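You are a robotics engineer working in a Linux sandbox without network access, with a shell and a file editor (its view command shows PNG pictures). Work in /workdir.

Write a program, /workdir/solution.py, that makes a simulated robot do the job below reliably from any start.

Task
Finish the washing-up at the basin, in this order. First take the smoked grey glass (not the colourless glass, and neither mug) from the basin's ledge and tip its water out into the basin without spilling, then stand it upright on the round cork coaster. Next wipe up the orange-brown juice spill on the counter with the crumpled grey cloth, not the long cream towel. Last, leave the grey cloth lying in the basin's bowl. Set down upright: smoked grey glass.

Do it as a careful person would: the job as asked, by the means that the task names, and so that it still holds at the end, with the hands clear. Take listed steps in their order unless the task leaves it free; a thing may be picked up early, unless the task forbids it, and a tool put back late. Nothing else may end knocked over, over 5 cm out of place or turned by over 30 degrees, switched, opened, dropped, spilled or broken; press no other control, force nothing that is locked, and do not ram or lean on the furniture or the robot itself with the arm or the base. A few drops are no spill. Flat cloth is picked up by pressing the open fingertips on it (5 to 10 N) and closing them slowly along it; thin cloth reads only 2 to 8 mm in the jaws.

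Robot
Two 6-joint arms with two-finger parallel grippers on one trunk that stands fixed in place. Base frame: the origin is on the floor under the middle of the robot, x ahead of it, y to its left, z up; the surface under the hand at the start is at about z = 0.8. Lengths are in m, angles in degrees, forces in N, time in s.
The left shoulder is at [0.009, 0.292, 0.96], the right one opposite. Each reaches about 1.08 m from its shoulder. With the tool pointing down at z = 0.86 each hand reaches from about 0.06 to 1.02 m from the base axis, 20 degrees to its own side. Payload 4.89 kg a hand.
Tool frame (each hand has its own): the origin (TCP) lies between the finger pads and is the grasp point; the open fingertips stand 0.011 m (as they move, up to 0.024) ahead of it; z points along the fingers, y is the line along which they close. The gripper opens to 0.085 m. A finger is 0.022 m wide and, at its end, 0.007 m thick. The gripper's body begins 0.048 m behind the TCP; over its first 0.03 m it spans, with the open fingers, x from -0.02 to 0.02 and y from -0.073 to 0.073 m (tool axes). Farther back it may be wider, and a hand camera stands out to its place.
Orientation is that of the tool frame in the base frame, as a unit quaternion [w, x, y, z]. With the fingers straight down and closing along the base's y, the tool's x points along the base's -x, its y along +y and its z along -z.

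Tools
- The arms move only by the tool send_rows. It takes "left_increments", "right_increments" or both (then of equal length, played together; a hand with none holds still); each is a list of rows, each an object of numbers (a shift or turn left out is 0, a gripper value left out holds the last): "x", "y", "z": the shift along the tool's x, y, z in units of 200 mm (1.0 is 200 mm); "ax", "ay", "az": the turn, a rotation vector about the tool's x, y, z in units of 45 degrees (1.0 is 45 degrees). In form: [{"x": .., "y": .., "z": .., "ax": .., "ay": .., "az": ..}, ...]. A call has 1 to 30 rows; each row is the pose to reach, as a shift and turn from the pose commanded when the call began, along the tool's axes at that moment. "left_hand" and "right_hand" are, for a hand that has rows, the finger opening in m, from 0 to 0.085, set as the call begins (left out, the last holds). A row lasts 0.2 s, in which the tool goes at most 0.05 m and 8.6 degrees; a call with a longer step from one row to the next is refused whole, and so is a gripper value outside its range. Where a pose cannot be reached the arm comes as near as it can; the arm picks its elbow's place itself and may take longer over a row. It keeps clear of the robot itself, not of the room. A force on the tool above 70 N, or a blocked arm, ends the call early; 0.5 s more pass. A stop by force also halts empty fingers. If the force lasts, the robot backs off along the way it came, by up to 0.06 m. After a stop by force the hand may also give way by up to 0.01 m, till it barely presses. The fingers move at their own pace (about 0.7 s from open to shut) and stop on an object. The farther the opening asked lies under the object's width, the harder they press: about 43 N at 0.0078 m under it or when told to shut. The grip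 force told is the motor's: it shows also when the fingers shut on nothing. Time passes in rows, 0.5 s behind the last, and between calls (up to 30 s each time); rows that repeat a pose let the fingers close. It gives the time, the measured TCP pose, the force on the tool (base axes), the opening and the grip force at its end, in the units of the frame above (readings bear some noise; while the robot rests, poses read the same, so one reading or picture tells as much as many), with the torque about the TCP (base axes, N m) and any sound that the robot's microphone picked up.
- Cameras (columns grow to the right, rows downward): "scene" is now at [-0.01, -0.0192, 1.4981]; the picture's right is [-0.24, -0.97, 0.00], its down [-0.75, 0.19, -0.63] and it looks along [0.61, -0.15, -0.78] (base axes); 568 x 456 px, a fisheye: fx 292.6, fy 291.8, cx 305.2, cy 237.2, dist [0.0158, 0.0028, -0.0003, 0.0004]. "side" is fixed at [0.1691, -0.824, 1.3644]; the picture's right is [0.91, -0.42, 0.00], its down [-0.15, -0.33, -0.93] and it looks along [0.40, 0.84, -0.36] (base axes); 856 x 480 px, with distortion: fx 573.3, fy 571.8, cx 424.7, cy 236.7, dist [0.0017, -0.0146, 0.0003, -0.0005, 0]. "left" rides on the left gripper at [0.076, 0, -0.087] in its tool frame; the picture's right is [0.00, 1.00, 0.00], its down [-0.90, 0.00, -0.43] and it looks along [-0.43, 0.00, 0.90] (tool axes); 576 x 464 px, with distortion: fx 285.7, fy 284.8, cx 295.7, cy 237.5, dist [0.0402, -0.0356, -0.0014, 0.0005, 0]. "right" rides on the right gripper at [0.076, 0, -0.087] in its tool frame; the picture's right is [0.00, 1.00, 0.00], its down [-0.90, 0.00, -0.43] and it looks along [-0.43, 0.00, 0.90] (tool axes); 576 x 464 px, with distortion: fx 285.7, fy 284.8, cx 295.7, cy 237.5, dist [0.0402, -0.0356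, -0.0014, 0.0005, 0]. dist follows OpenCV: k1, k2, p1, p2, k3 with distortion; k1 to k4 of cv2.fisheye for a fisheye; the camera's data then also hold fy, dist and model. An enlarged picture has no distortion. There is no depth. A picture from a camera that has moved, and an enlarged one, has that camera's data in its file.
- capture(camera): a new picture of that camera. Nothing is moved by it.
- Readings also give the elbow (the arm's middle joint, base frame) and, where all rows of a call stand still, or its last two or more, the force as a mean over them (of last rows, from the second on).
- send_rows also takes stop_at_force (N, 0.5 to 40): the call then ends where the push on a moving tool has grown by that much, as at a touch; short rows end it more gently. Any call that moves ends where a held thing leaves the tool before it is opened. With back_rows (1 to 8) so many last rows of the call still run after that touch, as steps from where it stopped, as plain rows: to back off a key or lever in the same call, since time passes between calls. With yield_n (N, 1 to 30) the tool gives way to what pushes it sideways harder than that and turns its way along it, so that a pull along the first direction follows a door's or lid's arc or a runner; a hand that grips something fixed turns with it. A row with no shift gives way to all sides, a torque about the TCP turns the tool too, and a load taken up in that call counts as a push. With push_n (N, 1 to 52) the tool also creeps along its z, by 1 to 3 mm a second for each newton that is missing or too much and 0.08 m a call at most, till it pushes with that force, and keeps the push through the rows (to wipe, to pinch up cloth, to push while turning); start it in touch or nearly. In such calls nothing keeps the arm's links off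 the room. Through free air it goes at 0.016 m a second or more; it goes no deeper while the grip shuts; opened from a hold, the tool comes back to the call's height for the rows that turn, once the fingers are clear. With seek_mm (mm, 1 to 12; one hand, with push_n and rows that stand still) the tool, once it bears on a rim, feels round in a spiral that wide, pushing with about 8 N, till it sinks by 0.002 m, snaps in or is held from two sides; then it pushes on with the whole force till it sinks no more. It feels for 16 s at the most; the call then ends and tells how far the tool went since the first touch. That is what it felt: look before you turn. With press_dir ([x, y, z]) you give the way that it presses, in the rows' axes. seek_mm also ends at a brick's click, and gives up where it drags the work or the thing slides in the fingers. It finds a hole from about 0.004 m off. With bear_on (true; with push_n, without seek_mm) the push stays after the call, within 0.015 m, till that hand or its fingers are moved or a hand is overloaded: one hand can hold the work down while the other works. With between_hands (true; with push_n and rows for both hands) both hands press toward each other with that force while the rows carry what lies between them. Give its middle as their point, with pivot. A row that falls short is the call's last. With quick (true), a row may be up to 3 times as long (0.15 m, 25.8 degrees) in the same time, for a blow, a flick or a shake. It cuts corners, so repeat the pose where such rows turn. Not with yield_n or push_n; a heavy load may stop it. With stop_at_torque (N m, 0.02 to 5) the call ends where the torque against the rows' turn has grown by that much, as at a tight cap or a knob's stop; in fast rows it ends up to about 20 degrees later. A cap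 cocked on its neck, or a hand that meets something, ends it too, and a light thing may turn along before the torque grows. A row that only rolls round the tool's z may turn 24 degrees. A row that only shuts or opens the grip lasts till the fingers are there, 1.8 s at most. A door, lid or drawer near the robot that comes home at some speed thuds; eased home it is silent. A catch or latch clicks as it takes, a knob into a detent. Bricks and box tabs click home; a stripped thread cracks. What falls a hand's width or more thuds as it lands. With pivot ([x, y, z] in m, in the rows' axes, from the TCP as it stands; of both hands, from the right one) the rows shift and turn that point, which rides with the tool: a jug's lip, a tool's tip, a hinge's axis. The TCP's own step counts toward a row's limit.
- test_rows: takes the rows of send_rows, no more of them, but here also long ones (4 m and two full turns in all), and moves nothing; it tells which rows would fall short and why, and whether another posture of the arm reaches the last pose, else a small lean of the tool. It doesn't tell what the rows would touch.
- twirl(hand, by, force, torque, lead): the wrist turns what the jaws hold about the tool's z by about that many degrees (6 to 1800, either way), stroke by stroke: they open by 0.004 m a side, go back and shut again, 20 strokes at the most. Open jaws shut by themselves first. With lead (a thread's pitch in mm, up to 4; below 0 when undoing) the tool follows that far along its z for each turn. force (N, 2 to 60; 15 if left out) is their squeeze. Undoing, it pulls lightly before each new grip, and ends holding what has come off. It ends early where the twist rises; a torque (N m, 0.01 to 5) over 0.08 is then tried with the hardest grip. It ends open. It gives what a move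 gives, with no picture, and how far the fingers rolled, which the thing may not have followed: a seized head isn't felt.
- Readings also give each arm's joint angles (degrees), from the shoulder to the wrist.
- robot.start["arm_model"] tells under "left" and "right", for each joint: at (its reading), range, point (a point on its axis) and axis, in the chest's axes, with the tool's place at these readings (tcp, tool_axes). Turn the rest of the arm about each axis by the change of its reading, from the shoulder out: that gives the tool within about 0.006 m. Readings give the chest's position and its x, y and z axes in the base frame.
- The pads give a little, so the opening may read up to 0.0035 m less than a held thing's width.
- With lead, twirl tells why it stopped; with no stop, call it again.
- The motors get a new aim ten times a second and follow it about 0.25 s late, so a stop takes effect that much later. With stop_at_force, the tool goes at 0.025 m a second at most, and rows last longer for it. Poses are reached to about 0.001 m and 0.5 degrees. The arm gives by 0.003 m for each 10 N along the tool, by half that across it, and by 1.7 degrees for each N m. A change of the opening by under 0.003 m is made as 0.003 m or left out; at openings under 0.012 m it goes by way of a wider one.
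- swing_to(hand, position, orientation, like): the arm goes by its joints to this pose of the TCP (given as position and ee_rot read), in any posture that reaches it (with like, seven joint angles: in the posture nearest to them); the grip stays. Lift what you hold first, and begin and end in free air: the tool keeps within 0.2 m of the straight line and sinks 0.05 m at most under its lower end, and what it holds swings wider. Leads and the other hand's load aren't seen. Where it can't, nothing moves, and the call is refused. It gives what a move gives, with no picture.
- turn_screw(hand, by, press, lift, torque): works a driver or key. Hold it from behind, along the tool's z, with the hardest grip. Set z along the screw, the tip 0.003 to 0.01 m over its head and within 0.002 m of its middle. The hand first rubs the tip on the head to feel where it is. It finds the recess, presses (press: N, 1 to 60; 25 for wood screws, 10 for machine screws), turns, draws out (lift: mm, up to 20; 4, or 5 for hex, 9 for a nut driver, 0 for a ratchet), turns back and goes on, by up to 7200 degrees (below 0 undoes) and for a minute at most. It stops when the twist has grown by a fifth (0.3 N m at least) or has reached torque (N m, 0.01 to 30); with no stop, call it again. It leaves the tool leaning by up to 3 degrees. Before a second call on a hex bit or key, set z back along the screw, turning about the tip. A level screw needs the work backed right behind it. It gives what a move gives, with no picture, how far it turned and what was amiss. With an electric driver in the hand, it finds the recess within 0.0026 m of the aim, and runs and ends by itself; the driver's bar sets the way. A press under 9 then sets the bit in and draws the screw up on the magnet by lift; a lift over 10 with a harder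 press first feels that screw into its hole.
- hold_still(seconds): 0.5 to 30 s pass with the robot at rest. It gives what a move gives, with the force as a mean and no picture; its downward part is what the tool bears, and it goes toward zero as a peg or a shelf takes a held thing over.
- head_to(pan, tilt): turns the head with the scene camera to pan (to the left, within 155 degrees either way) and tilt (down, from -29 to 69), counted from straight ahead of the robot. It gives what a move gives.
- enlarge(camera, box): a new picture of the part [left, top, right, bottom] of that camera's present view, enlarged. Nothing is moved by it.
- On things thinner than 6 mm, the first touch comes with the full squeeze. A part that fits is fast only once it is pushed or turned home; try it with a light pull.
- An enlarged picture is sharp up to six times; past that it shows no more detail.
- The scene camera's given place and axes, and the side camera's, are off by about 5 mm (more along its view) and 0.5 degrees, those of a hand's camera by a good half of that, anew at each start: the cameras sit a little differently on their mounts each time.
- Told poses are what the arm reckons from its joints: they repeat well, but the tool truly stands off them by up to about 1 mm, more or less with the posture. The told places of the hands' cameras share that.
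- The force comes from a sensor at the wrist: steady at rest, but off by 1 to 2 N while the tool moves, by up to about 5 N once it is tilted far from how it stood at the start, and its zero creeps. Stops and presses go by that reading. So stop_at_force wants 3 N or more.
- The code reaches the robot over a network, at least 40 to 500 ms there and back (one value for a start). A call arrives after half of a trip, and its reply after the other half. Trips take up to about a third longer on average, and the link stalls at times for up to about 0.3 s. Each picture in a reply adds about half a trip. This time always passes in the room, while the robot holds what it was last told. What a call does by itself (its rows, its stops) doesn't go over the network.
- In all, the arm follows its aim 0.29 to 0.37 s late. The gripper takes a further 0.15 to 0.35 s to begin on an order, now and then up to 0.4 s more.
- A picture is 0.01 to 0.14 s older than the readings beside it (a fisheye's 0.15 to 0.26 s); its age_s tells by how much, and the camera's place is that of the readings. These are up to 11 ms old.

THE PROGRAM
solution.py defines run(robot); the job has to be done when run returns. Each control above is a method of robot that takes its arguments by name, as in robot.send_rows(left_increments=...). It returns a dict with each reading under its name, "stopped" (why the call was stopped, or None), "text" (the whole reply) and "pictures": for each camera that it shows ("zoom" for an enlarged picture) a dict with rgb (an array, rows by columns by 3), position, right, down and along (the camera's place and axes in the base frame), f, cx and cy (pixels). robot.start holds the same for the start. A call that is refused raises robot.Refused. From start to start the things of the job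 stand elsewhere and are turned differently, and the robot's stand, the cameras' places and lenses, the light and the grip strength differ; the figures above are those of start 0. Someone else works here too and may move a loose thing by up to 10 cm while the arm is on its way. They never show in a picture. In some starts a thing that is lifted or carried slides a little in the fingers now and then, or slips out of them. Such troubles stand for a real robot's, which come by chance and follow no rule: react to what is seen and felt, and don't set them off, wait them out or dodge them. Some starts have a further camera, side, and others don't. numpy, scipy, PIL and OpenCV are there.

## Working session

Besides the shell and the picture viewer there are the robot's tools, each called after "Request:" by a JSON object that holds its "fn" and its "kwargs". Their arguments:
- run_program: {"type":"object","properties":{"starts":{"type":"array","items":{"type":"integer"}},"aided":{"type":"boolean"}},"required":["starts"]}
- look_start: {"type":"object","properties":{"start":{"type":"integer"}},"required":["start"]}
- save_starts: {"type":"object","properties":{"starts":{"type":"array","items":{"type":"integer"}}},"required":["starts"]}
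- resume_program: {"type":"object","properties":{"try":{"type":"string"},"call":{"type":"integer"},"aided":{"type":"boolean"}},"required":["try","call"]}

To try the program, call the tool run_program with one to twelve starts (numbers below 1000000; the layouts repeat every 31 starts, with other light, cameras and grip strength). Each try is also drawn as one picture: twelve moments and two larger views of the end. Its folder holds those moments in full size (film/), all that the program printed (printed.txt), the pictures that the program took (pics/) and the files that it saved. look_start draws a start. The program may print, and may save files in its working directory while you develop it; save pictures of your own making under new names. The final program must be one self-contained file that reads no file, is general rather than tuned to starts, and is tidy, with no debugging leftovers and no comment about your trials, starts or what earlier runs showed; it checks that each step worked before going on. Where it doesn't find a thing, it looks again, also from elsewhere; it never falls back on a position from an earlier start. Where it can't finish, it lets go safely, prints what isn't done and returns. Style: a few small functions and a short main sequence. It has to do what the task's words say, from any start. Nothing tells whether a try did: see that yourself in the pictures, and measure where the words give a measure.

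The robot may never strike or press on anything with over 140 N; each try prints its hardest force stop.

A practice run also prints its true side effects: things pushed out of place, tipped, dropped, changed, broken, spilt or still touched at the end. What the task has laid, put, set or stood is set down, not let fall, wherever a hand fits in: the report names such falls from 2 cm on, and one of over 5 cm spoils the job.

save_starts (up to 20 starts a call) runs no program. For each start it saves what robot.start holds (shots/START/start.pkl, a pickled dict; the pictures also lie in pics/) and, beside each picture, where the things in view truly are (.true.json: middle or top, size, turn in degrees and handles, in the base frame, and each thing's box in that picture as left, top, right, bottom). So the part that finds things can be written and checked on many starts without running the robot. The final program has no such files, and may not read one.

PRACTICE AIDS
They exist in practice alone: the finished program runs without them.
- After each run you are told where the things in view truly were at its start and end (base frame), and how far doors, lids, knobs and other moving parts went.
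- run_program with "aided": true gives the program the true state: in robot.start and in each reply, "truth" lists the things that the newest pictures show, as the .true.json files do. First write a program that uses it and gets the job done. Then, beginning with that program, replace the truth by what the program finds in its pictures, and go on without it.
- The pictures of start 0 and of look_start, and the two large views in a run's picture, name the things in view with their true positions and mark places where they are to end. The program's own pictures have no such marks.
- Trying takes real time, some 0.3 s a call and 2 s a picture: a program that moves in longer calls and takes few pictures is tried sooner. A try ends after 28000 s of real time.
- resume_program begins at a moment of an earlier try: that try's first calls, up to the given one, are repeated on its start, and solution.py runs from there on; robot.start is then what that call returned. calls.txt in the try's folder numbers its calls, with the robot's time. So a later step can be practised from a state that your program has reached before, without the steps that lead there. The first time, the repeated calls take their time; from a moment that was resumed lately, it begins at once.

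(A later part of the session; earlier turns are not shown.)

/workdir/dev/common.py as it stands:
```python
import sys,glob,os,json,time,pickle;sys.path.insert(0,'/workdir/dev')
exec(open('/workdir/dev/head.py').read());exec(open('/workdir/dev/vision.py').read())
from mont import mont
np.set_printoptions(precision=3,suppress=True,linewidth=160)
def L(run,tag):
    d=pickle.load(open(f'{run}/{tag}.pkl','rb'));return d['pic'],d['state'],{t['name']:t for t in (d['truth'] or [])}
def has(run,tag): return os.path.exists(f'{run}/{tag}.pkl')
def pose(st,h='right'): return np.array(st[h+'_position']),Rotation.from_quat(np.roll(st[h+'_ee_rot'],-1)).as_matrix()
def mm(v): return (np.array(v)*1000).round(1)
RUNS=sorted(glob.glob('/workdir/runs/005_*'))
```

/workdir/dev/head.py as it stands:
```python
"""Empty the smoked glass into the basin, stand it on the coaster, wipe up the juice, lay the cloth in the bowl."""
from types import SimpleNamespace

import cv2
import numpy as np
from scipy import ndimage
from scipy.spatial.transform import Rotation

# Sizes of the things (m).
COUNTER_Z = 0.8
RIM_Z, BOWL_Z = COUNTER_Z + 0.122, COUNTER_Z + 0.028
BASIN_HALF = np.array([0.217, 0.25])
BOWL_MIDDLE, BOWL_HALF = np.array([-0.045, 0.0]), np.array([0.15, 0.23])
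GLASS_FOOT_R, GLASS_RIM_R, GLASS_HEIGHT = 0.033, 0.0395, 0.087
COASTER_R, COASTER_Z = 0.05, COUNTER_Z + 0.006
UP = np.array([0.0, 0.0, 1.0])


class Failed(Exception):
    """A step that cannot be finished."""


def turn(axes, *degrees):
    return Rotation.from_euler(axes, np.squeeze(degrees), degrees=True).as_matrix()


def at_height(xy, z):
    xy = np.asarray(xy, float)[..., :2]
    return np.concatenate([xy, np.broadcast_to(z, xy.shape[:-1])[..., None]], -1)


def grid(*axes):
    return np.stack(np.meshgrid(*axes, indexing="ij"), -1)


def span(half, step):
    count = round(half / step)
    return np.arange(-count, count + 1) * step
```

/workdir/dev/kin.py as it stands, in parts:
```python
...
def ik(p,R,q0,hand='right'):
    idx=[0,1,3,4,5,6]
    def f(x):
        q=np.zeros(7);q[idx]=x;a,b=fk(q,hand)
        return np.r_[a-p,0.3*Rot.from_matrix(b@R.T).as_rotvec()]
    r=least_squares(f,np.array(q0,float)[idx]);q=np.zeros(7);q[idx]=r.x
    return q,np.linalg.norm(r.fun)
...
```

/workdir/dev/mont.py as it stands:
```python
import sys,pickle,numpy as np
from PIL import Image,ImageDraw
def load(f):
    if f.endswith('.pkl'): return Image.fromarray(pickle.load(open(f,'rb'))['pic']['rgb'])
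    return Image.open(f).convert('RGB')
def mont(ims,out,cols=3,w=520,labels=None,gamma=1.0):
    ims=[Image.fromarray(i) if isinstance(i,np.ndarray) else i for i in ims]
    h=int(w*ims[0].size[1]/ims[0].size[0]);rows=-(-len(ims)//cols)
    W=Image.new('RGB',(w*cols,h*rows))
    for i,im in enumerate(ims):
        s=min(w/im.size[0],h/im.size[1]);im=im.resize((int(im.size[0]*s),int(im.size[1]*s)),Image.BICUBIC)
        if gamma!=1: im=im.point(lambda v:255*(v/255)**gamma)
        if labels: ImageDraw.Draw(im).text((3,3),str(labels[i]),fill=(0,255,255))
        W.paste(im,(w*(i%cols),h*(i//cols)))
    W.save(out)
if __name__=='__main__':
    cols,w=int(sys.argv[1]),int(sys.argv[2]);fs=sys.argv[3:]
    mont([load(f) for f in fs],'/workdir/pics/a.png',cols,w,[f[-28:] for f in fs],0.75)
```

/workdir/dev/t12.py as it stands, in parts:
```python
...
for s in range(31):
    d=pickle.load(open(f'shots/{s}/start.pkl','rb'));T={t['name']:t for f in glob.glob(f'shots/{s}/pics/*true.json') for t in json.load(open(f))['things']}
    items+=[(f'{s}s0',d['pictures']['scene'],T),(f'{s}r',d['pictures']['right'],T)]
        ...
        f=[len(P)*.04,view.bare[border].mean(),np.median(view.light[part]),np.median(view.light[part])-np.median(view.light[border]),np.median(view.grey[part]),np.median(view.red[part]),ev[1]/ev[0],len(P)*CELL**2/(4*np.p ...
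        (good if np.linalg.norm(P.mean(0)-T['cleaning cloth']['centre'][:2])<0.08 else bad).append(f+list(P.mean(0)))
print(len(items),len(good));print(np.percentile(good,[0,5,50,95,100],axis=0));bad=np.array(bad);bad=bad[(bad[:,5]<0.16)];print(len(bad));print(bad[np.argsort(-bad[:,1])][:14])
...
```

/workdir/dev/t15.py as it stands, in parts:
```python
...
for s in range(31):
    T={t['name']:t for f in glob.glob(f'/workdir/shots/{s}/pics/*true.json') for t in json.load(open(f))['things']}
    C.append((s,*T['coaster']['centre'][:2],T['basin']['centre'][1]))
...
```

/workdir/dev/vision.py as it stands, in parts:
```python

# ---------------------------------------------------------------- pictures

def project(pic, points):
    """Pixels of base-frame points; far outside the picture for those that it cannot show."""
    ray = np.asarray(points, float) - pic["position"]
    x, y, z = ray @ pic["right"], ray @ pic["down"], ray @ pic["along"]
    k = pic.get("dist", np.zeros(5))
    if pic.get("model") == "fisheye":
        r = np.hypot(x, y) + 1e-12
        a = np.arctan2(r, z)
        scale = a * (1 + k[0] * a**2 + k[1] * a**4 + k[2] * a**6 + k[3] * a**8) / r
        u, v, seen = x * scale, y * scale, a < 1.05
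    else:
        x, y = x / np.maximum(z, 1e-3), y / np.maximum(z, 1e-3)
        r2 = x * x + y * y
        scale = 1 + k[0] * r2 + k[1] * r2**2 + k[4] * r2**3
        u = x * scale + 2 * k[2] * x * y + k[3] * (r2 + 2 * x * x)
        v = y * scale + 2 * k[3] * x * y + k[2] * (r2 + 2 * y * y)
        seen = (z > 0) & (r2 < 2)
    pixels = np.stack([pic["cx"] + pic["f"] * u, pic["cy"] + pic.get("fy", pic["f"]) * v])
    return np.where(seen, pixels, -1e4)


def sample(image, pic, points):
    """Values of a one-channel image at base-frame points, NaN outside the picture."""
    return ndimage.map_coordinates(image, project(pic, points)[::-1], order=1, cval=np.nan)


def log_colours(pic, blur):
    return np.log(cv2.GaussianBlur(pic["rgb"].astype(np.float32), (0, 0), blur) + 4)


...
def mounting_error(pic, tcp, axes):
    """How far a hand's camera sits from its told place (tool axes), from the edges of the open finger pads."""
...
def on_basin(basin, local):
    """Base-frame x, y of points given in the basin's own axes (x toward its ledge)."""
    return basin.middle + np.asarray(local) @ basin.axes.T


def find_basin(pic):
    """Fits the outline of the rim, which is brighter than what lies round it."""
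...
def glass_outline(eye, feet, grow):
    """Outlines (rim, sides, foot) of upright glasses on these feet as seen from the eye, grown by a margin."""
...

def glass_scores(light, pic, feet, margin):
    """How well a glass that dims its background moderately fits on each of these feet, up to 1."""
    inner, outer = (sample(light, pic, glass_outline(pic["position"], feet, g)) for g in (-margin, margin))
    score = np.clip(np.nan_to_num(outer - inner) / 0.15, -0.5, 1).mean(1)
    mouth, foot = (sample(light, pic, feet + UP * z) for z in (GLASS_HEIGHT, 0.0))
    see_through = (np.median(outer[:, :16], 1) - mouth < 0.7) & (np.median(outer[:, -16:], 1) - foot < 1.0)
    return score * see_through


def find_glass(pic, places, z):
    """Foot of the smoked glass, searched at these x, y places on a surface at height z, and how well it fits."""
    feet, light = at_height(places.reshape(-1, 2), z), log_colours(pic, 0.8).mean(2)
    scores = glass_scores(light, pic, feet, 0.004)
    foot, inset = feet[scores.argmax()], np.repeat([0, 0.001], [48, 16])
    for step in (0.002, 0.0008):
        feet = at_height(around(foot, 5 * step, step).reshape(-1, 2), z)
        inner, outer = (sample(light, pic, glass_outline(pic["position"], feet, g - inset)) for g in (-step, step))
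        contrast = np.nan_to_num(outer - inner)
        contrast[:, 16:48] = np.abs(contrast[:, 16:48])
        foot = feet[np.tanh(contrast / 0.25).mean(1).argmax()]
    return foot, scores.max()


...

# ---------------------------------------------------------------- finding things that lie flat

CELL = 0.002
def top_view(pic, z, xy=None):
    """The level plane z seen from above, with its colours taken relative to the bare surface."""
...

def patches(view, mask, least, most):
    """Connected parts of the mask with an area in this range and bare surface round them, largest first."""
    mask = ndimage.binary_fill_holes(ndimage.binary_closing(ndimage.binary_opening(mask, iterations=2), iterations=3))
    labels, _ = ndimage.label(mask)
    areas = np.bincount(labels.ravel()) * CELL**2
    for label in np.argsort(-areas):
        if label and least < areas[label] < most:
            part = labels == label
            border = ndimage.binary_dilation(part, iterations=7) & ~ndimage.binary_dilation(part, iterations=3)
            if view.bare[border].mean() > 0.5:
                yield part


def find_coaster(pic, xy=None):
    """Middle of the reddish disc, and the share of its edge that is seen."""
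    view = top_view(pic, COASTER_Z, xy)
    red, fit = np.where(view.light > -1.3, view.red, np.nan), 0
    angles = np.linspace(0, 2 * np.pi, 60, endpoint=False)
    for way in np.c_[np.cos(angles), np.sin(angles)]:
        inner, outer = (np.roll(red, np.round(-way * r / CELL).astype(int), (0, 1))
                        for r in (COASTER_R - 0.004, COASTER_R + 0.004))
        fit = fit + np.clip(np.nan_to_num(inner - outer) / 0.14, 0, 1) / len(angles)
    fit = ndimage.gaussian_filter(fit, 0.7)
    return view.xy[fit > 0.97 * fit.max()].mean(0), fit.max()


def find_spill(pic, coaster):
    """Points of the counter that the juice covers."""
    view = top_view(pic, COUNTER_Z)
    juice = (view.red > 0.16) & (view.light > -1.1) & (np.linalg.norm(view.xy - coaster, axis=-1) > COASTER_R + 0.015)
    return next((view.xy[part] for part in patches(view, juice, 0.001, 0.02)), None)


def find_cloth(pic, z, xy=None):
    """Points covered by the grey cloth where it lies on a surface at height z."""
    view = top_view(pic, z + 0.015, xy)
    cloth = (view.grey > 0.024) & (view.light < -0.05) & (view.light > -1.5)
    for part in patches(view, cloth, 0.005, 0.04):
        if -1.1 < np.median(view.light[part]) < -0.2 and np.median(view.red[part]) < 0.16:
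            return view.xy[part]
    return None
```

```bash
cd /workdir; python3 - <<'E'
s=open('dev/vision.py').read()
a=s.index('def glass_scores');b=s.index('# ---------------------------------------------------------------- finding things that lie flat')
s=s[:a]+'''def glass_scores(light, pic, feet, margin, full_contrast):
    """How well a glass that dims its background moderately fits on each of these feet, up to 1."""
    inset = np.repeat([0, 0.001], [48, 16])
    inner, outer = (sample(light, pic, glass_outline(pic["position"], feet, g - inset)) for g in (-margin, margin))
    contrast = np.nan_to_num(outer - inner)
    contrast[:, 16:48] = np.maximum(contrast, -0.7 * contrast)[:, 16:48]
    mouth, foot = (sample(light, pic, feet + UP * z) for z in (GLASS_HEIGHT, 0.0))
    see_through = (np.median(outer[:, :16], 1) - mouth < 0.7) & (np.median(outer[:, -16:], 1) - foot < 1.0)
    return np.tanh(contrast / full_contrast).mean(1) * see_through


def find_glass(pic, places, z):
    """Foot of the smoked glass, searched at these x, y places on a surface at height z, or None."""
    feet, light = at_height(places.reshape(-1, 2), z), log_colours(pic, 0.8).mean(2)
    scores = glass_scores(light, pic, feet, 0.002, 0.15)
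    foot = feet[scores.argmax()]
    for step in (0.002, 0.0008):
        feet = at_height(around(foot, 5 * step, step).reshape(-1, 2), z)
        foot = feet[glass_scores(light, pic, feet, step, 0.25).argmax()]
    find_glass.score = scores.max()
    return foot if scores.max() > 0.5 else None


def around(point, half, step=0.003):
    return np.asarray(point)[:2] + grid(span(half, step), span(half, step))


'''+s[b:]
open('dev/vision.py','w').write(s)
E
cat > dev/t14.py <<'E'
from common import *
out={}
for r in RUNS:
    pic,st,T=L(r,'sz');b=find_basin(L(r,'s0')[0]);G=np.array(T['smoked glass']['centre'])-UP*0.044
    P=on_basin(b,grid(np.arange(0.115,0.215,0.003),span(0.25,0.003)).reshape(-1,2))
    f=find_glass(pic,P,RIM_Z);s=find_glass.score;f2=find_glass(pic,P[np.abs(P[:,1]-f[1])>0.04],RIM_Z)
    print(r[-7:],mm(f-G),mm(b.middle-T['basin']['centre'][:2]),round(s,2),round(find_glass.score,2),None if f2 is None else mm(f2-G))
    if not has(r,'r1'):continue
    pic,st,_=L(r,'r1');e,s=mounting_error(pic,*pose(st))
    for tag in('r1','r2','r3','r9'):
        if has(r,tag):
            pic,st,T=L(r,tag);p,R=pose(st)
            pic['position']=pic['position']+R@e
            G=np.array(T['smoked glass']['centre'])-UP*0.044
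            P=around(G+[0.0013,0.0021,0],0.12).reshape(-1,2)
            t=time.time();f=find_glass(pic,P,G[2]);t=time.time()-t
            out.setdefault(tag,[]).append(np.r_[mm(R.T@(f-G))[1:],find_glass.score,t])
for k,v in out.items(): print(k);print(np.array(v).round(2).T)
E
python3 dev/t14.py
```

```text
_start1 [-4.  2.  0.] [-7.  6.] 0.82 0.81 [-24.6 251.6   0. ]
start11 [ -3.8 -15.2   0. ] [ -7. -10.] 0.88 0.82 [ -1.  268.8   0. ]
start13 [-34.  259.2   0. ] [-11.  14.] 0.82 0.81 [-12.8  13.    0. ]
start14 [ 37.1 -15.4   0. ] [ 9.1 -3.9] 0.76 0.65 [ 56.  285.3   0. ]
start16 [-23.6 254.8   0. ] [-7. 10.] 0.81 0.81 [-5.   5.4  0. ]
start18 [21.  -6.2  0. ] [9. 0.] 0.79 0.78 [  3.4 247.8   0. ]
start26 [-1.3 -0.   0. ] [-6.1  1.1] 0.91 0.82 [  5.9 269.4   0. ]
start27 [11.8 10.8  0. ] [ 1. 12.] 0.86 0.83 [-11.8 263.6   0. ]
_start4 [17.2 -4.   0. ] [5. 0.] 0.89 0.83 [ -3. 287.   0.]
_start5 [-31.    8.8   0. ] [-23.   6.] 0.89 0.8 [-49.  279.6   0. ]
_start7 [4.8 1.2 0. ] [1. 4.] 0.86 0.72 [-15.8 250.6   0. ]
_start9 [-7.9  7.3  0. ] [-17.3   6.8] 0.91 0.82 [-12.4 287.8   0. ]
r1
[[-3.5  -0.6  -2.8  -0.   -1.1  -2.1  -1.3  -3.2  -0.3  -2.8   0.9 ]
 [ 1.3   3.1   2.3   2.4   2.9  -1.9   0.3   1.5  -0.6   0.9   2.3 ]
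 [ 0.78  0.82  0.75  0.69  0.81  0.78  0.79  0.83  0.81  0.8   0.79]
 [ 0.14  0.13  0.17  0.13  0.12  0.13  0.15  0.13  0.12  0.11  0.12]]
r2
[[-1.4  -0.4  -2.6   0.2  -0.8  -2.    0.1  -2.9  -1.1  -2.4   0.4 ]
 [ 6.3   1.3   1.8   0.7   2.4  -0.7  -0.4   1.1  -0.3   1.8   1.7 ]
 [ 0.81  0.83  0.8   0.7   0.8   0.79  0.79  0.84  0.83  0.8   0.8 ]
 [ 0.13  0.13  0.13  0.15  0.12  0.14  0.13  0.13  0.12  0.12  0.12]]
r3
[[-0.4   0.2  -2.2   0.1   0.   -0.5   0.5  -2.5  -0.9  -2.7   0.6 ]
 [ 2.4   0.2   0.6  -0.1   1.4  -0.8  -0.6   0.3  -0.8   1.1   1.1 ]
 [ 0.83  0.8   0.78  0.67  0.8   0.78  0.78  0.8   0.82  0.77  0.81]
 [ 0.13  0.12  0.12  0.14  0.12  0.13  0.13  0.12  0.11  0.12  0.13]]
r9
[[ 0.3  -0.2   0.7  -0.3   0.7  -2.2  -0.8  -1.4 ]
 [ 0.9   1.3   0.6   0.4  -0.9  -0.2  -0.6   1.  ]
 [ 0.75  0.71  0.79  0.63  0.77  0.75  0.8   0.72]
 [ 0.12  0.12  0.14  0.13  0.12  0.12  0.12  0.11]]
```

```bash
cd /workdir; cat > dev/t17.py <<'E'
from common import *
out={}
def feats(light,pic,f):
    o=sample(light,pic,glass_outline(pic['position'],f[None],0.006))[0]
    away=f-pic['position'];away[2]=0;away/=np.linalg.norm(away)
    P=[f+UP*GLASS_HEIGHT,f+UP*0.055-away*0.037,f+UP*0.012-away*0.034]
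    side=np.cross(UP,away);v=[np.median(sample(light,pic,p+np.outer(span(0.015,0.003),side))) for p in P]
    return [np.median(o[:16])-v[0],np.median(o[:16])-v[1],np.median(o[-16:])-v[2],v[1]-v[0]]
for r in RUNS:
    pic,st,T=L(r,'sz');G=np.array(T['smoked glass']['centre'])-UP*0.044;B=np.array(T['basin']['centre'])
    light=log_colours(pic,0.8).mean(2);f=find_glass(pic,around(G,0.045),RIM_Z);out.setdefault('glass',[]).append(feats(light,pic,f)+[find_glass.score]);off=f-G
    for n,p in(('dark',(0.148,0.074)),('clear',(0.16,0.17)),('cream',(0.148,-0.074))):
        c=B+[*p,0]+off;feet=at_height(around(c,0.02).reshape(-1,2),RIM_Z)
        i,o=(sample(light,pic,glass_outline(pic['position'],feet,g)) for g in(-.002,.002));d=o-i;d[:,16:48]=np.maximum(d,-.7*d)[:,16:48];s=np.tanh(d/.15).mean(1)
        out.setdefault(n,[]).append(feats(light,pic,feet[s.argmax()])+[s.max()])
    for tag in('r1','r3','r9'):
        if has(r,tag):
            pic,st,T=L(r,tag);G=np.array(T['smoked glass']['centre'])-UP*0.044;f=find_glass(pic,around(G,0.02),G[2]);out.setdefault(tag,[]).append(feats(log_colours(pic,.8).mean(2),pic,f)+[find_glass.score])
for k,v in out.items():print(k);print(np.percentile(v,[0,50,100],axis=0).round(2))
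E
python3 dev/t17.py
```

```text
glass
[[ 0.23  0.46  0.51 -0.27  0.76]
 [ 0.37  0.61  0.57 -0.23  0.84]
 [ 0.43  0.68  0.67 -0.19  0.92]]
dark
[[ 1.6  -0.12  0.69  1.66  0.75]
 [ 1.65 -0.06  0.8   1.7   0.85]
 [ 1.74  0.01  0.91  1.8   0.9 ]]
clear
[[-0.03  0.22  0.17 -0.4   0.47]
 [-0.02  0.32  0.21 -0.34  0.5 ]
 [-0.01  0.37  0.24 -0.25  0.6 ]]
cream
[[-0.11 -0.27  0.29  0.12  0.54]
 [-0.08 -0.23  0.48  0.15  0.57]
 [-0.05 -0.19  0.69  0.16  0.6 ]]
r1
[[ 0.19  0.33  0.49 -0.23  0.67]
 [ 0.35  0.46  0.51 -0.15  0.79]
 [ 0.39  0.55  0.57 -0.08  0.81]]
r3
[[ 0.16  0.26  0.39 -0.29  0.66]
 [ 0.34  0.46  0.44 -0.12  0.79]
 [ 0.37  0.63  0.63 -0.09  0.83]]
r9
[[-0.13  0.24  0.24 -0.64  0.6 ]
 [ 0.14  0.7   0.35 -0.59  0.72]
 [ 0.62  0.79  0.48  0.38  0.83]]
```

```bash
cd /workdir; python3 - <<'E'
s=open('dev/vision.py').read()
a=s.index('def glass_scores');b=s.index('def around')
s=s[:a]+'''def glass_scores(light, pic, feet, margin, full_contrast):
    """How well the outline of a glass that dims its background fits on each of these feet, up to 1."""
    inset = np.repeat([0, 0.001], [48, 16])
    inner, outer = (sample(light, pic, glass_outline(pic["position"], feet, g - inset)) for g in (-margin, margin))
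    contrast = np.nan_to_num(outer - inner)
    contrast[:, 16:48] = np.maximum(contrast, -0.7 * contrast)[:, 16:48]
    return np.tanh(contrast / full_contrast).mean(1)


def see_through(light, pic, feet):
    """Whether the mouth is nearly as bright as what lies behind it, as that of a dark mug is not."""
    behind = np.median(sample(light, pic, glass_outline(pic["position"], feet, 0.008)[:, :16]), 1)
    mouth = sample(light, pic, feet[:, None] + at_height(around((0, 0), 0.02, 0.02).reshape(-1, 2), GLASS_HEIGHT))
    return behind - np.percentile(mouth, 25, axis=1) < 0.9


def find_glass(pic, places, z, least=0.55):
    """Foot of the smoked glass, searched at these x, y places on a surface at height z, or None."""
    feet, light = at_height(places.reshape(-1, 2), z), log_colours(pic, 0.8).mean(2)
    scores = glass_scores(light, pic, feet, 0.002, 0.15) * see_through(light, pic, feet)
    foot = feet[scores.argmax()]
    for step in (0.002, 0.0008):
        feet = at_height(around(foot, 5 * step, step).reshape(-1, 2), z)
        foot = feet[glass_scores(light, pic, feet, step, 0.25).argmax()]
    find_glass.score = scores.max()
    return foot if scores.max() > least else None


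'''+s[b:]
open('dev/vision.py','w').write(s)
E
python3 dev/t14.py
```

```text
_start1 [-4.  2.  0.] [-7.  6.] 0.82 0.62 [-13.6 182.8   0. ]
start11 [ -3.8 -15.2   0. ] [ -7. -10.] 0.88 0.64 [ -7.8 181.8   0. ]
start13 [-12.8  13.    0. ] [-11.  14.] 0.81 0.63 [-46.2 171.    0. ]
start14 [ 37.1 -15.4   0. ] [ 9.1 -3.9] 0.76 0.62 [ 48.5 197.3   0. ]
start16 [-5.   5.4  0. ] [-7. 10.] 0.81 0.64 [-34.2 191.    0. ]
start18 [21.  -6.2  0. ] [9. 0.] 0.79 0.66 [ -5.  247.8   0. ]
start26 [-1.3 -0.   0. ] [-6.1  1.1] 0.91 0.64 [  2.7 208.6   0. ]
start27 [11.8 10.8  0. ] [ 1. 12.] 0.86 0.65 [ -6.8 176.6   0. ]
_start4 [17.2 -4.   0. ] [5. 0.] 0.89 0.62 [ 13.8 217.    0. ]
_start5 [-31.    8.8   0. ] [-23.   6.] 0.89 0.65 [-24.2 212.2   0. ]
_start7 [4.8 1.2 0. ] [1. 4.] 0.86 0.66 [-28. 182.   0.]
_start9 [-7.9  7.3  0. ] [-17.3   6.8] 0.91 0.62 [-25.3 203.8   0. ]
r1
[[-3.5  -0.6  -2.8  -0.   -1.1  -2.1  -1.3  -3.2  -0.3  -2.8   0.9 ]
 [ 1.3   3.1   2.3   2.4   2.9  -1.9   0.3   1.5  -0.6   0.9   2.3 ]
 [ 0.78  0.82  0.75  0.69  0.81  0.78  0.79  0.83  0.81  0.8   0.79]
 [ 0.16  0.15  0.14  0.14  0.14  0.15  0.15  0.15  0.15  0.15  0.15]]
r2
[[-1.4  -0.4  -2.6   0.2  -0.8  -2.    0.1  -2.9  -1.1  -2.4   0.4 ]
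 [ 6.3   1.3   1.8   0.7   2.4  -0.7  -0.4   1.1  -0.3   1.8   1.7 ]
 [ 0.81  0.83  0.8   0.7   0.8   0.79  0.79  0.84  0.83  0.8   0.8 ]
 [ 0.16  0.14  0.15  0.14  0.14  0.14  0.15  0.14  0.16  0.14  0.15]]
r3
[[-0.4   0.2  -2.2   0.1   0.   -0.5   0.5  -2.5  -0.9  -2.7   0.6 ]
 [ 2.4   0.2   0.6  -0.1   1.4  -0.8  -0.6   0.3  -0.8   1.1   1.1 ]
 [ 0.83  0.8   0.78  0.67  0.8   0.78  0.78  0.8   0.82  0.77  0.81]
 [ 0.15  0.14  0.14  0.14  0.15  0.14  0.15  0.16  0.15  0.14  0.15]]
r9
[[ 0.3  -2.1   0.7  -0.3   0.7  -2.2  -0.8  -1.4 ]
 [ 0.9   7.8   0.6   0.4  -0.9  -0.2  -0.6   1.  ]
 [ 0.75  0.76  0.79  0.63  0.77  0.75  0.8   0.72]
 [ 0.15  0.14  0.15  0.15  0.15  0.14  0.17  0.15]]
```

```bash
cd /workdir; python3 - <<'E'
s=open('dev/vision.py').read()
a=s.index('def patches');b=s.index('def find_coaster')
s=s[:a]+'''def patches(view, mask, least, most):
    """Parts of the mask with an area in this range, each with its border; those with the barest border first."""
    mask = ndimage.binary_fill_holes(ndimage.binary_closing(ndimage.binary_opening(mask, iterations=2), iterations=3))
    labels, _ = ndimage.label(mask)
    areas = np.bincount(labels.ravel()) * CELL**2
    parts = [labels == label for label, area in enumerate(areas) if label and least < area < most]
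    found = [(p, ndimage.binary_dilation(p, iterations=7) & ~ndimage.binary_dilation(p, iterations=3)) for p in parts]
    return sorted((f for f in found if view.bare[f[1]].mean() > 0.5), key=lambda f: -view.bare[f[1]].mean())


'''+s[b:]
a=s.index('def find_spill')
s=s[:a]+'''def find_spill(pic, coaster):
    """Points of the counter that the juice covers, or None."""
    view = top_view(pic, COUNTER_Z)
    juice = (view.red > 0.16) & (view.light > -1.1) & (np.linalg.norm(view.xy - coaster, axis=-1) > COASTER_R + 0.015)
    return next((view.xy[part] for part, _ in patches(view, juice, 0.0015, 0.02)), None)


def find_cloth(pic, z, xy=None):
    """Points covered by the grey cloth where it lies on a surface at height z, or None."""
    view = top_view(pic, z + 0.015, xy)
    cloth = (view.grey > 0.024) & (view.light < -0.05) & (view.light > -1.5)
    for part, border in patches(view, cloth, 0.008, 0.04):
        narrow, wide = np.sqrt(np.linalg.eigvalsh(np.cov(view.xy[part].T)))
        darker = np.median(view.light[border]) - np.median(view.light[part])
        if 0.2 < darker < 0.9 and wide < 3.2 * narrow and np.median(view.red[part]) < 0.16:
            return view.xy[part]
    return None
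'''
open('dev/vision.py','w').write(s)
E
cat > dev/t18.py <<'E'
from common import *
def rep(pic,K):
    k=find_cloth(pic,0.8);return None if k is None else (*mm(k.mean(0)-K).astype(int).tolist(),round(len(k)*.04))
for r in RUNS:
    _,_,T=L(r,'s0');K=np.array(T['cleaning cloth']['centre'][:2])
    print(r[-7:],*[rep(L(r,tag)[0],K) for tag in('s0','d0','d1','s1','d2','d3') if has(r,tag)])
o=[]
for s in range(31):
    d=pickle.load(open(f'shots/{s}/start.pkl','rb'));T={t['name']:t for f in glob.glob(f'shots/{s}/pics/*true.json') for t in json.load(open(f))['things']}
    K=np.array(T['cleaning cloth']['centre'][:2]);pic=d['pictures']['scene'];sp=find_spill(pic,T['coaster']['centre'][:2])
    o.append((s,rep(pic,K),rep(d['pictures']['right'],K),None if sp is None else round(len(sp)*.04)))
print(o)
r='runs/004_start0'
pic=L(r,'c7')[0];print(find_cloth(pic,BOWL_Z,around((0.79,0.05),0.2,CELL)));
for t in('w0','w1'):
    v=top_view(L(r,t)[0],COUNTER_Z,around((0.471,-0.255),0.09,CELL));print(t,np.percentile(v.red,[1,50,90,99,100]),np.percentile(v.light,[1,50,90,99,100]))
E
python3 dev/t18.py | cut -c1-1500
```

```text
_start1 (-5, 6, 215) (-5, -1, 205)
start11 (-5, -8, 224) (-2, -2, 208) (-2, -2, 213) (-5, -8, 218) (0, -2, 211) (3, -1, 192)
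start13 (-9, 19, 204) (-2, -6, 203) (-3, -5, 206) (-7, 21, 198) (0, -1, 195) (4, 1, 143)
start14 (10, -12, 243) (-1, -6, 201) (0, -4, 208) (-324, 596, 103) (2, -3, 204) (4, -5, 187)
start16 (-9, 11, 222) (-7, 3, 214)
start18 (9, 0, 230) (-1, -2, 211) (39, 24, 285) (7, -1, 222) (1, -4, 211) (4, -3, 184)
start26 (-4, 4, 230) (-4, -3, 209)
start27 (4, 8, 226) (0, 0, 220) (46, 33, 301) (6, 8, 224) (0, -1, 215) (3, -2, 204)
_start4 (10, -1, 221) (0, -4, 207) (1, -3, 213) (11, -1, 214) (2, -1, 202) (4, 1, 157)
_start5 (-17, 16, 207) (2, 3, 215) (2, 3, 219) (-18, 16, 206) (3, 1, 211) (5, 5, 186)
_start7 (0, 8, 236) (3, -2, 210) (2, -2, 213) (1, 8, 231) (3, -1, 207) (4, -2, 171)
_start9 (-8, 8, 215) (-6, 2, 200)
[(0, (4, -1, 222), (0, 0, 209), 41), (1, (-9, 6, 210), (-9, 0, 217), 40), (2, (-1, 4, 229), (-5, -1, 210), 41), (3, (-6, 10, 228), (-3, -2, 212), 41), (4, (10, -1, 217), (2, -2, 216), 40), (5, (-23, 17, 202), (3, 3, 227), 38), (6, (-11, 10, 216), (-4, 0, 212), 40), (7, (-5, 9, 231), (2, -1, 215), 40), (8, (-2, 9, 219), (0, 0, 223), 40), (9, (-8, 8, 230), (-9, 5, 207), 40), (10, (6, 5, 229), (-9, -2, 213), 40), (11, (-6, -8, 227), (-4, -3, 217), 39), (12, (3, -12, 226), (-5, 0, 200), 42), (13, (-16, 21, 205), (-9, -4, 210), 39), (14, (5, -10, 239), (-3, -3, 206), 42), (15, (-5, -1, 219), (-6, 0, 222), 40), (16, (-8, 11, 214), (-10, 5, 218), 40), (17, (-10, 4, 215), (0, -1, 225), 39), (18, (7, -6, 225), (0, -3, 219), 40), (19, (-3, -3, 217), (-12, 3, 203), 40), (20, (-15, 25, 206), (-5, 2, 221), 38), (21, (2, 13, 223), (-1, -1, 218), 39), (22, (0, 6, 224), (3, 2, 218), 39), (23, (-4, -5, 229), (1, -4, 218), 41), (24, (-8, 5, 213), (-6, 0, 217), 39), (25, (0, 2, 224), (-3, 0, 206), 40), (26, (-4, 6, 234), (-4, -5, 212), 40), (27, (2, 6, 226), (-2, -1, 222), 41), (28, (-17,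 10, 219), (-6, 0, 212), 41), (29, (-3, -9, 226), (-6, 1, 206), 41), (30, (2, 9, 227), (-6, 0, 205), 41)]
None
w0 [-0.008  0.007  0.016  0.023  0.066] [-0.173 -0.052  0.021  0.034  0.044]
w1 [-0.015  0.003  0.014  0.018  0.022] [-0.292 -0.038  0.018  0.031  0.041]
```

```bash
cd /workdir; cat > dev/t19.py <<'E'
from common import *
for r in RUNS:
    if not has(r,'r9'):continue
    pic,st,_=L(r,'r1');e,s=mounting_error(pic,*pose(st))
    pic,st,T=L(r,'r9');p,R=pose(st);pic['position']=pic['position']+R@e
    G=np.array(T['smoked glass']['centre'])-UP*0.044;C=np.array(T['coaster']['centre'][:2])
    f=find_glass(pic,around(G,0.12),COASTER_Z);c,s=find_coaster(pic,around(G,0.2,CELL))
    c2,s2=find_coaster(L(r,'l2')[0]);c0,s0=find_coaster(L(r,'l0')[0])
    v=L(r,'l0')[0];xy=grid(np.arange(0.1,1.1,CELL),np.arange(-0.8,0.05-0.1,CELL));c3,s3=find_coaster(L(r,'s0')[0],xy)
    print(r[-7:],mm(f-G)[:2],mm(c-C),round(s,2),'left',mm(c0-C),round(s0,2),mm(c2-C),round(s2,2),'spill as coaster',round(s3,2))
P=[]
for s in range(31):
    d=pickle.load(open(f'shots/{s}/start.pkl','rb'));P.append(list(d['chest position'])+list(d['arm_model']['right']['point'][0])+[[t for t in json.load(open(glob.glob(f'shots/{s}/pics/*scene.true.json')[0]))['things'] if t['name']=='basin'][0]['centre'][2]])
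print(np.percentile(P,[0,100],axis=0))
import kin
for y,p,ro in[(105,13,0),(100,15,-45),(100,15,45),(100,15,-60),(100,15,60),(105,15,-50)]:
    q,e=kin.ik(np.array([0.46,-0.06,1.27]),kin.side(y,p,ro),[0,0,0,88,40,20,0]);print(y,p,ro,q.round(0),round(e,4))
print(kin.ik(np.array([0.64,-0.2,1.17]),kin.side(20,15),[0,0,0,97,-10,-70,-6]))
print(kin.ik(np.array([0.55,-0.33,1.15]),np.diag([-1.,1,-1]),[0,0,0,85,80,90,0]))
E
python3 dev/t19.py; ls runs/005_start4/pics | head -8; cat runs/005_start4/pics/$(ls runs/005_start4/pics | grep json | head -1)
```

```text
start11 [0.8 1.2] [ 0. -1.] 0.91 left [ 4.2 -1.4] 0.99 [ 4. -2.] 0.88 spill as coaster 0.42
start13 [3.2 7. ] [-2. -1.] 0.91 left [5. 6.] 0.99 [4. 6.] 0.86 spill as coaster 0.41
start14 [0.8 0.2] [-0.7 -1.7] 0.89 left [ 0.8 -8.4] 0.99 [ 1. -9.] 0.9 spill as coaster 0.45
start18 [-0.6  0.4] [-1.6 -1.8] 0.93 left [-2.  3.] 0.99 [-2.  4.] 0.88 spill as coaster 0.48
start27 [ 0.  -1.4] [-1. -3.] 0.91 left [4. 4.] 0.99 [5. 4.] 0.9 spill as coaster 0.45
_start4 [-2.2  0.6] [-2. -1.] 0.92 left [-2. -2.] 0.99 [-2. -2.] 0.91 spill as coaster 0.42
_start5 [-0.8 -0.6] [ 0. -2.] 0.91 left [-2.  1.] 0.99 [-1.  1.] 0.93 spill as coaster 0.41
_start7 [-0.4  1.6] [-2. -1.] 0.9 left [ 0.2 -2.4] 0.99 [ 0. -3.] 0.9 spill as coaster 0.43
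[[-0.    -0.     0.96   0.06  -0.42   0.     0.861]
 [ 0.     0.     0.96   0.06  -0.42   0.     0.861]]
105 13 0 [-0.  0.  0. 88. 39. 20. 40.] 0.0
100 15 -45 [-1. -5.  0. 94. 55. 18.  9.] 0.0
100 15 45 [-1. -5.  0. 94. 55. 18. 99.] 0.0
100 15 -60 [-1. -5.  0. 94. 55. 18. -6.] 0.0
100 15 60 [ -1.  -5.   0.  94.  55.  18. 114.] 0.0
105 15 -50 [ 0. -0.  0. 88. 44. 21. -6.] 0.0
(array([  0.968,   0.258,   0.   ,  97.976,  -7.591, -71.639,  -5.094]), np.float64(6.528746711420326e-08))
(array([-5.196, -1.63 ,  0.   , 90.574, 88.947, 90.001, -5.188]), np.float64(4.195542961673466e-11))
000_left.json
000_left.png
000_right.json
000_right.png
000_scene.json
000_scene.png
000_side.json
000_side.png
{"position": [0.3806, 0.1247, 1.2972], "right": [0.0007, 1.0, -0.0005], "down": [0.9021, -0.0004, 0.4315], "along": [0.4315, -0.0008, -0.9021], "f": 285.7, "cx": 295.7, "cy": 237.5, "fy": 284.8, "dist": [0.0402, -0.0356, -0.0014, 0.0005, 0], "model": "radial", "age_s": 0.029}
```

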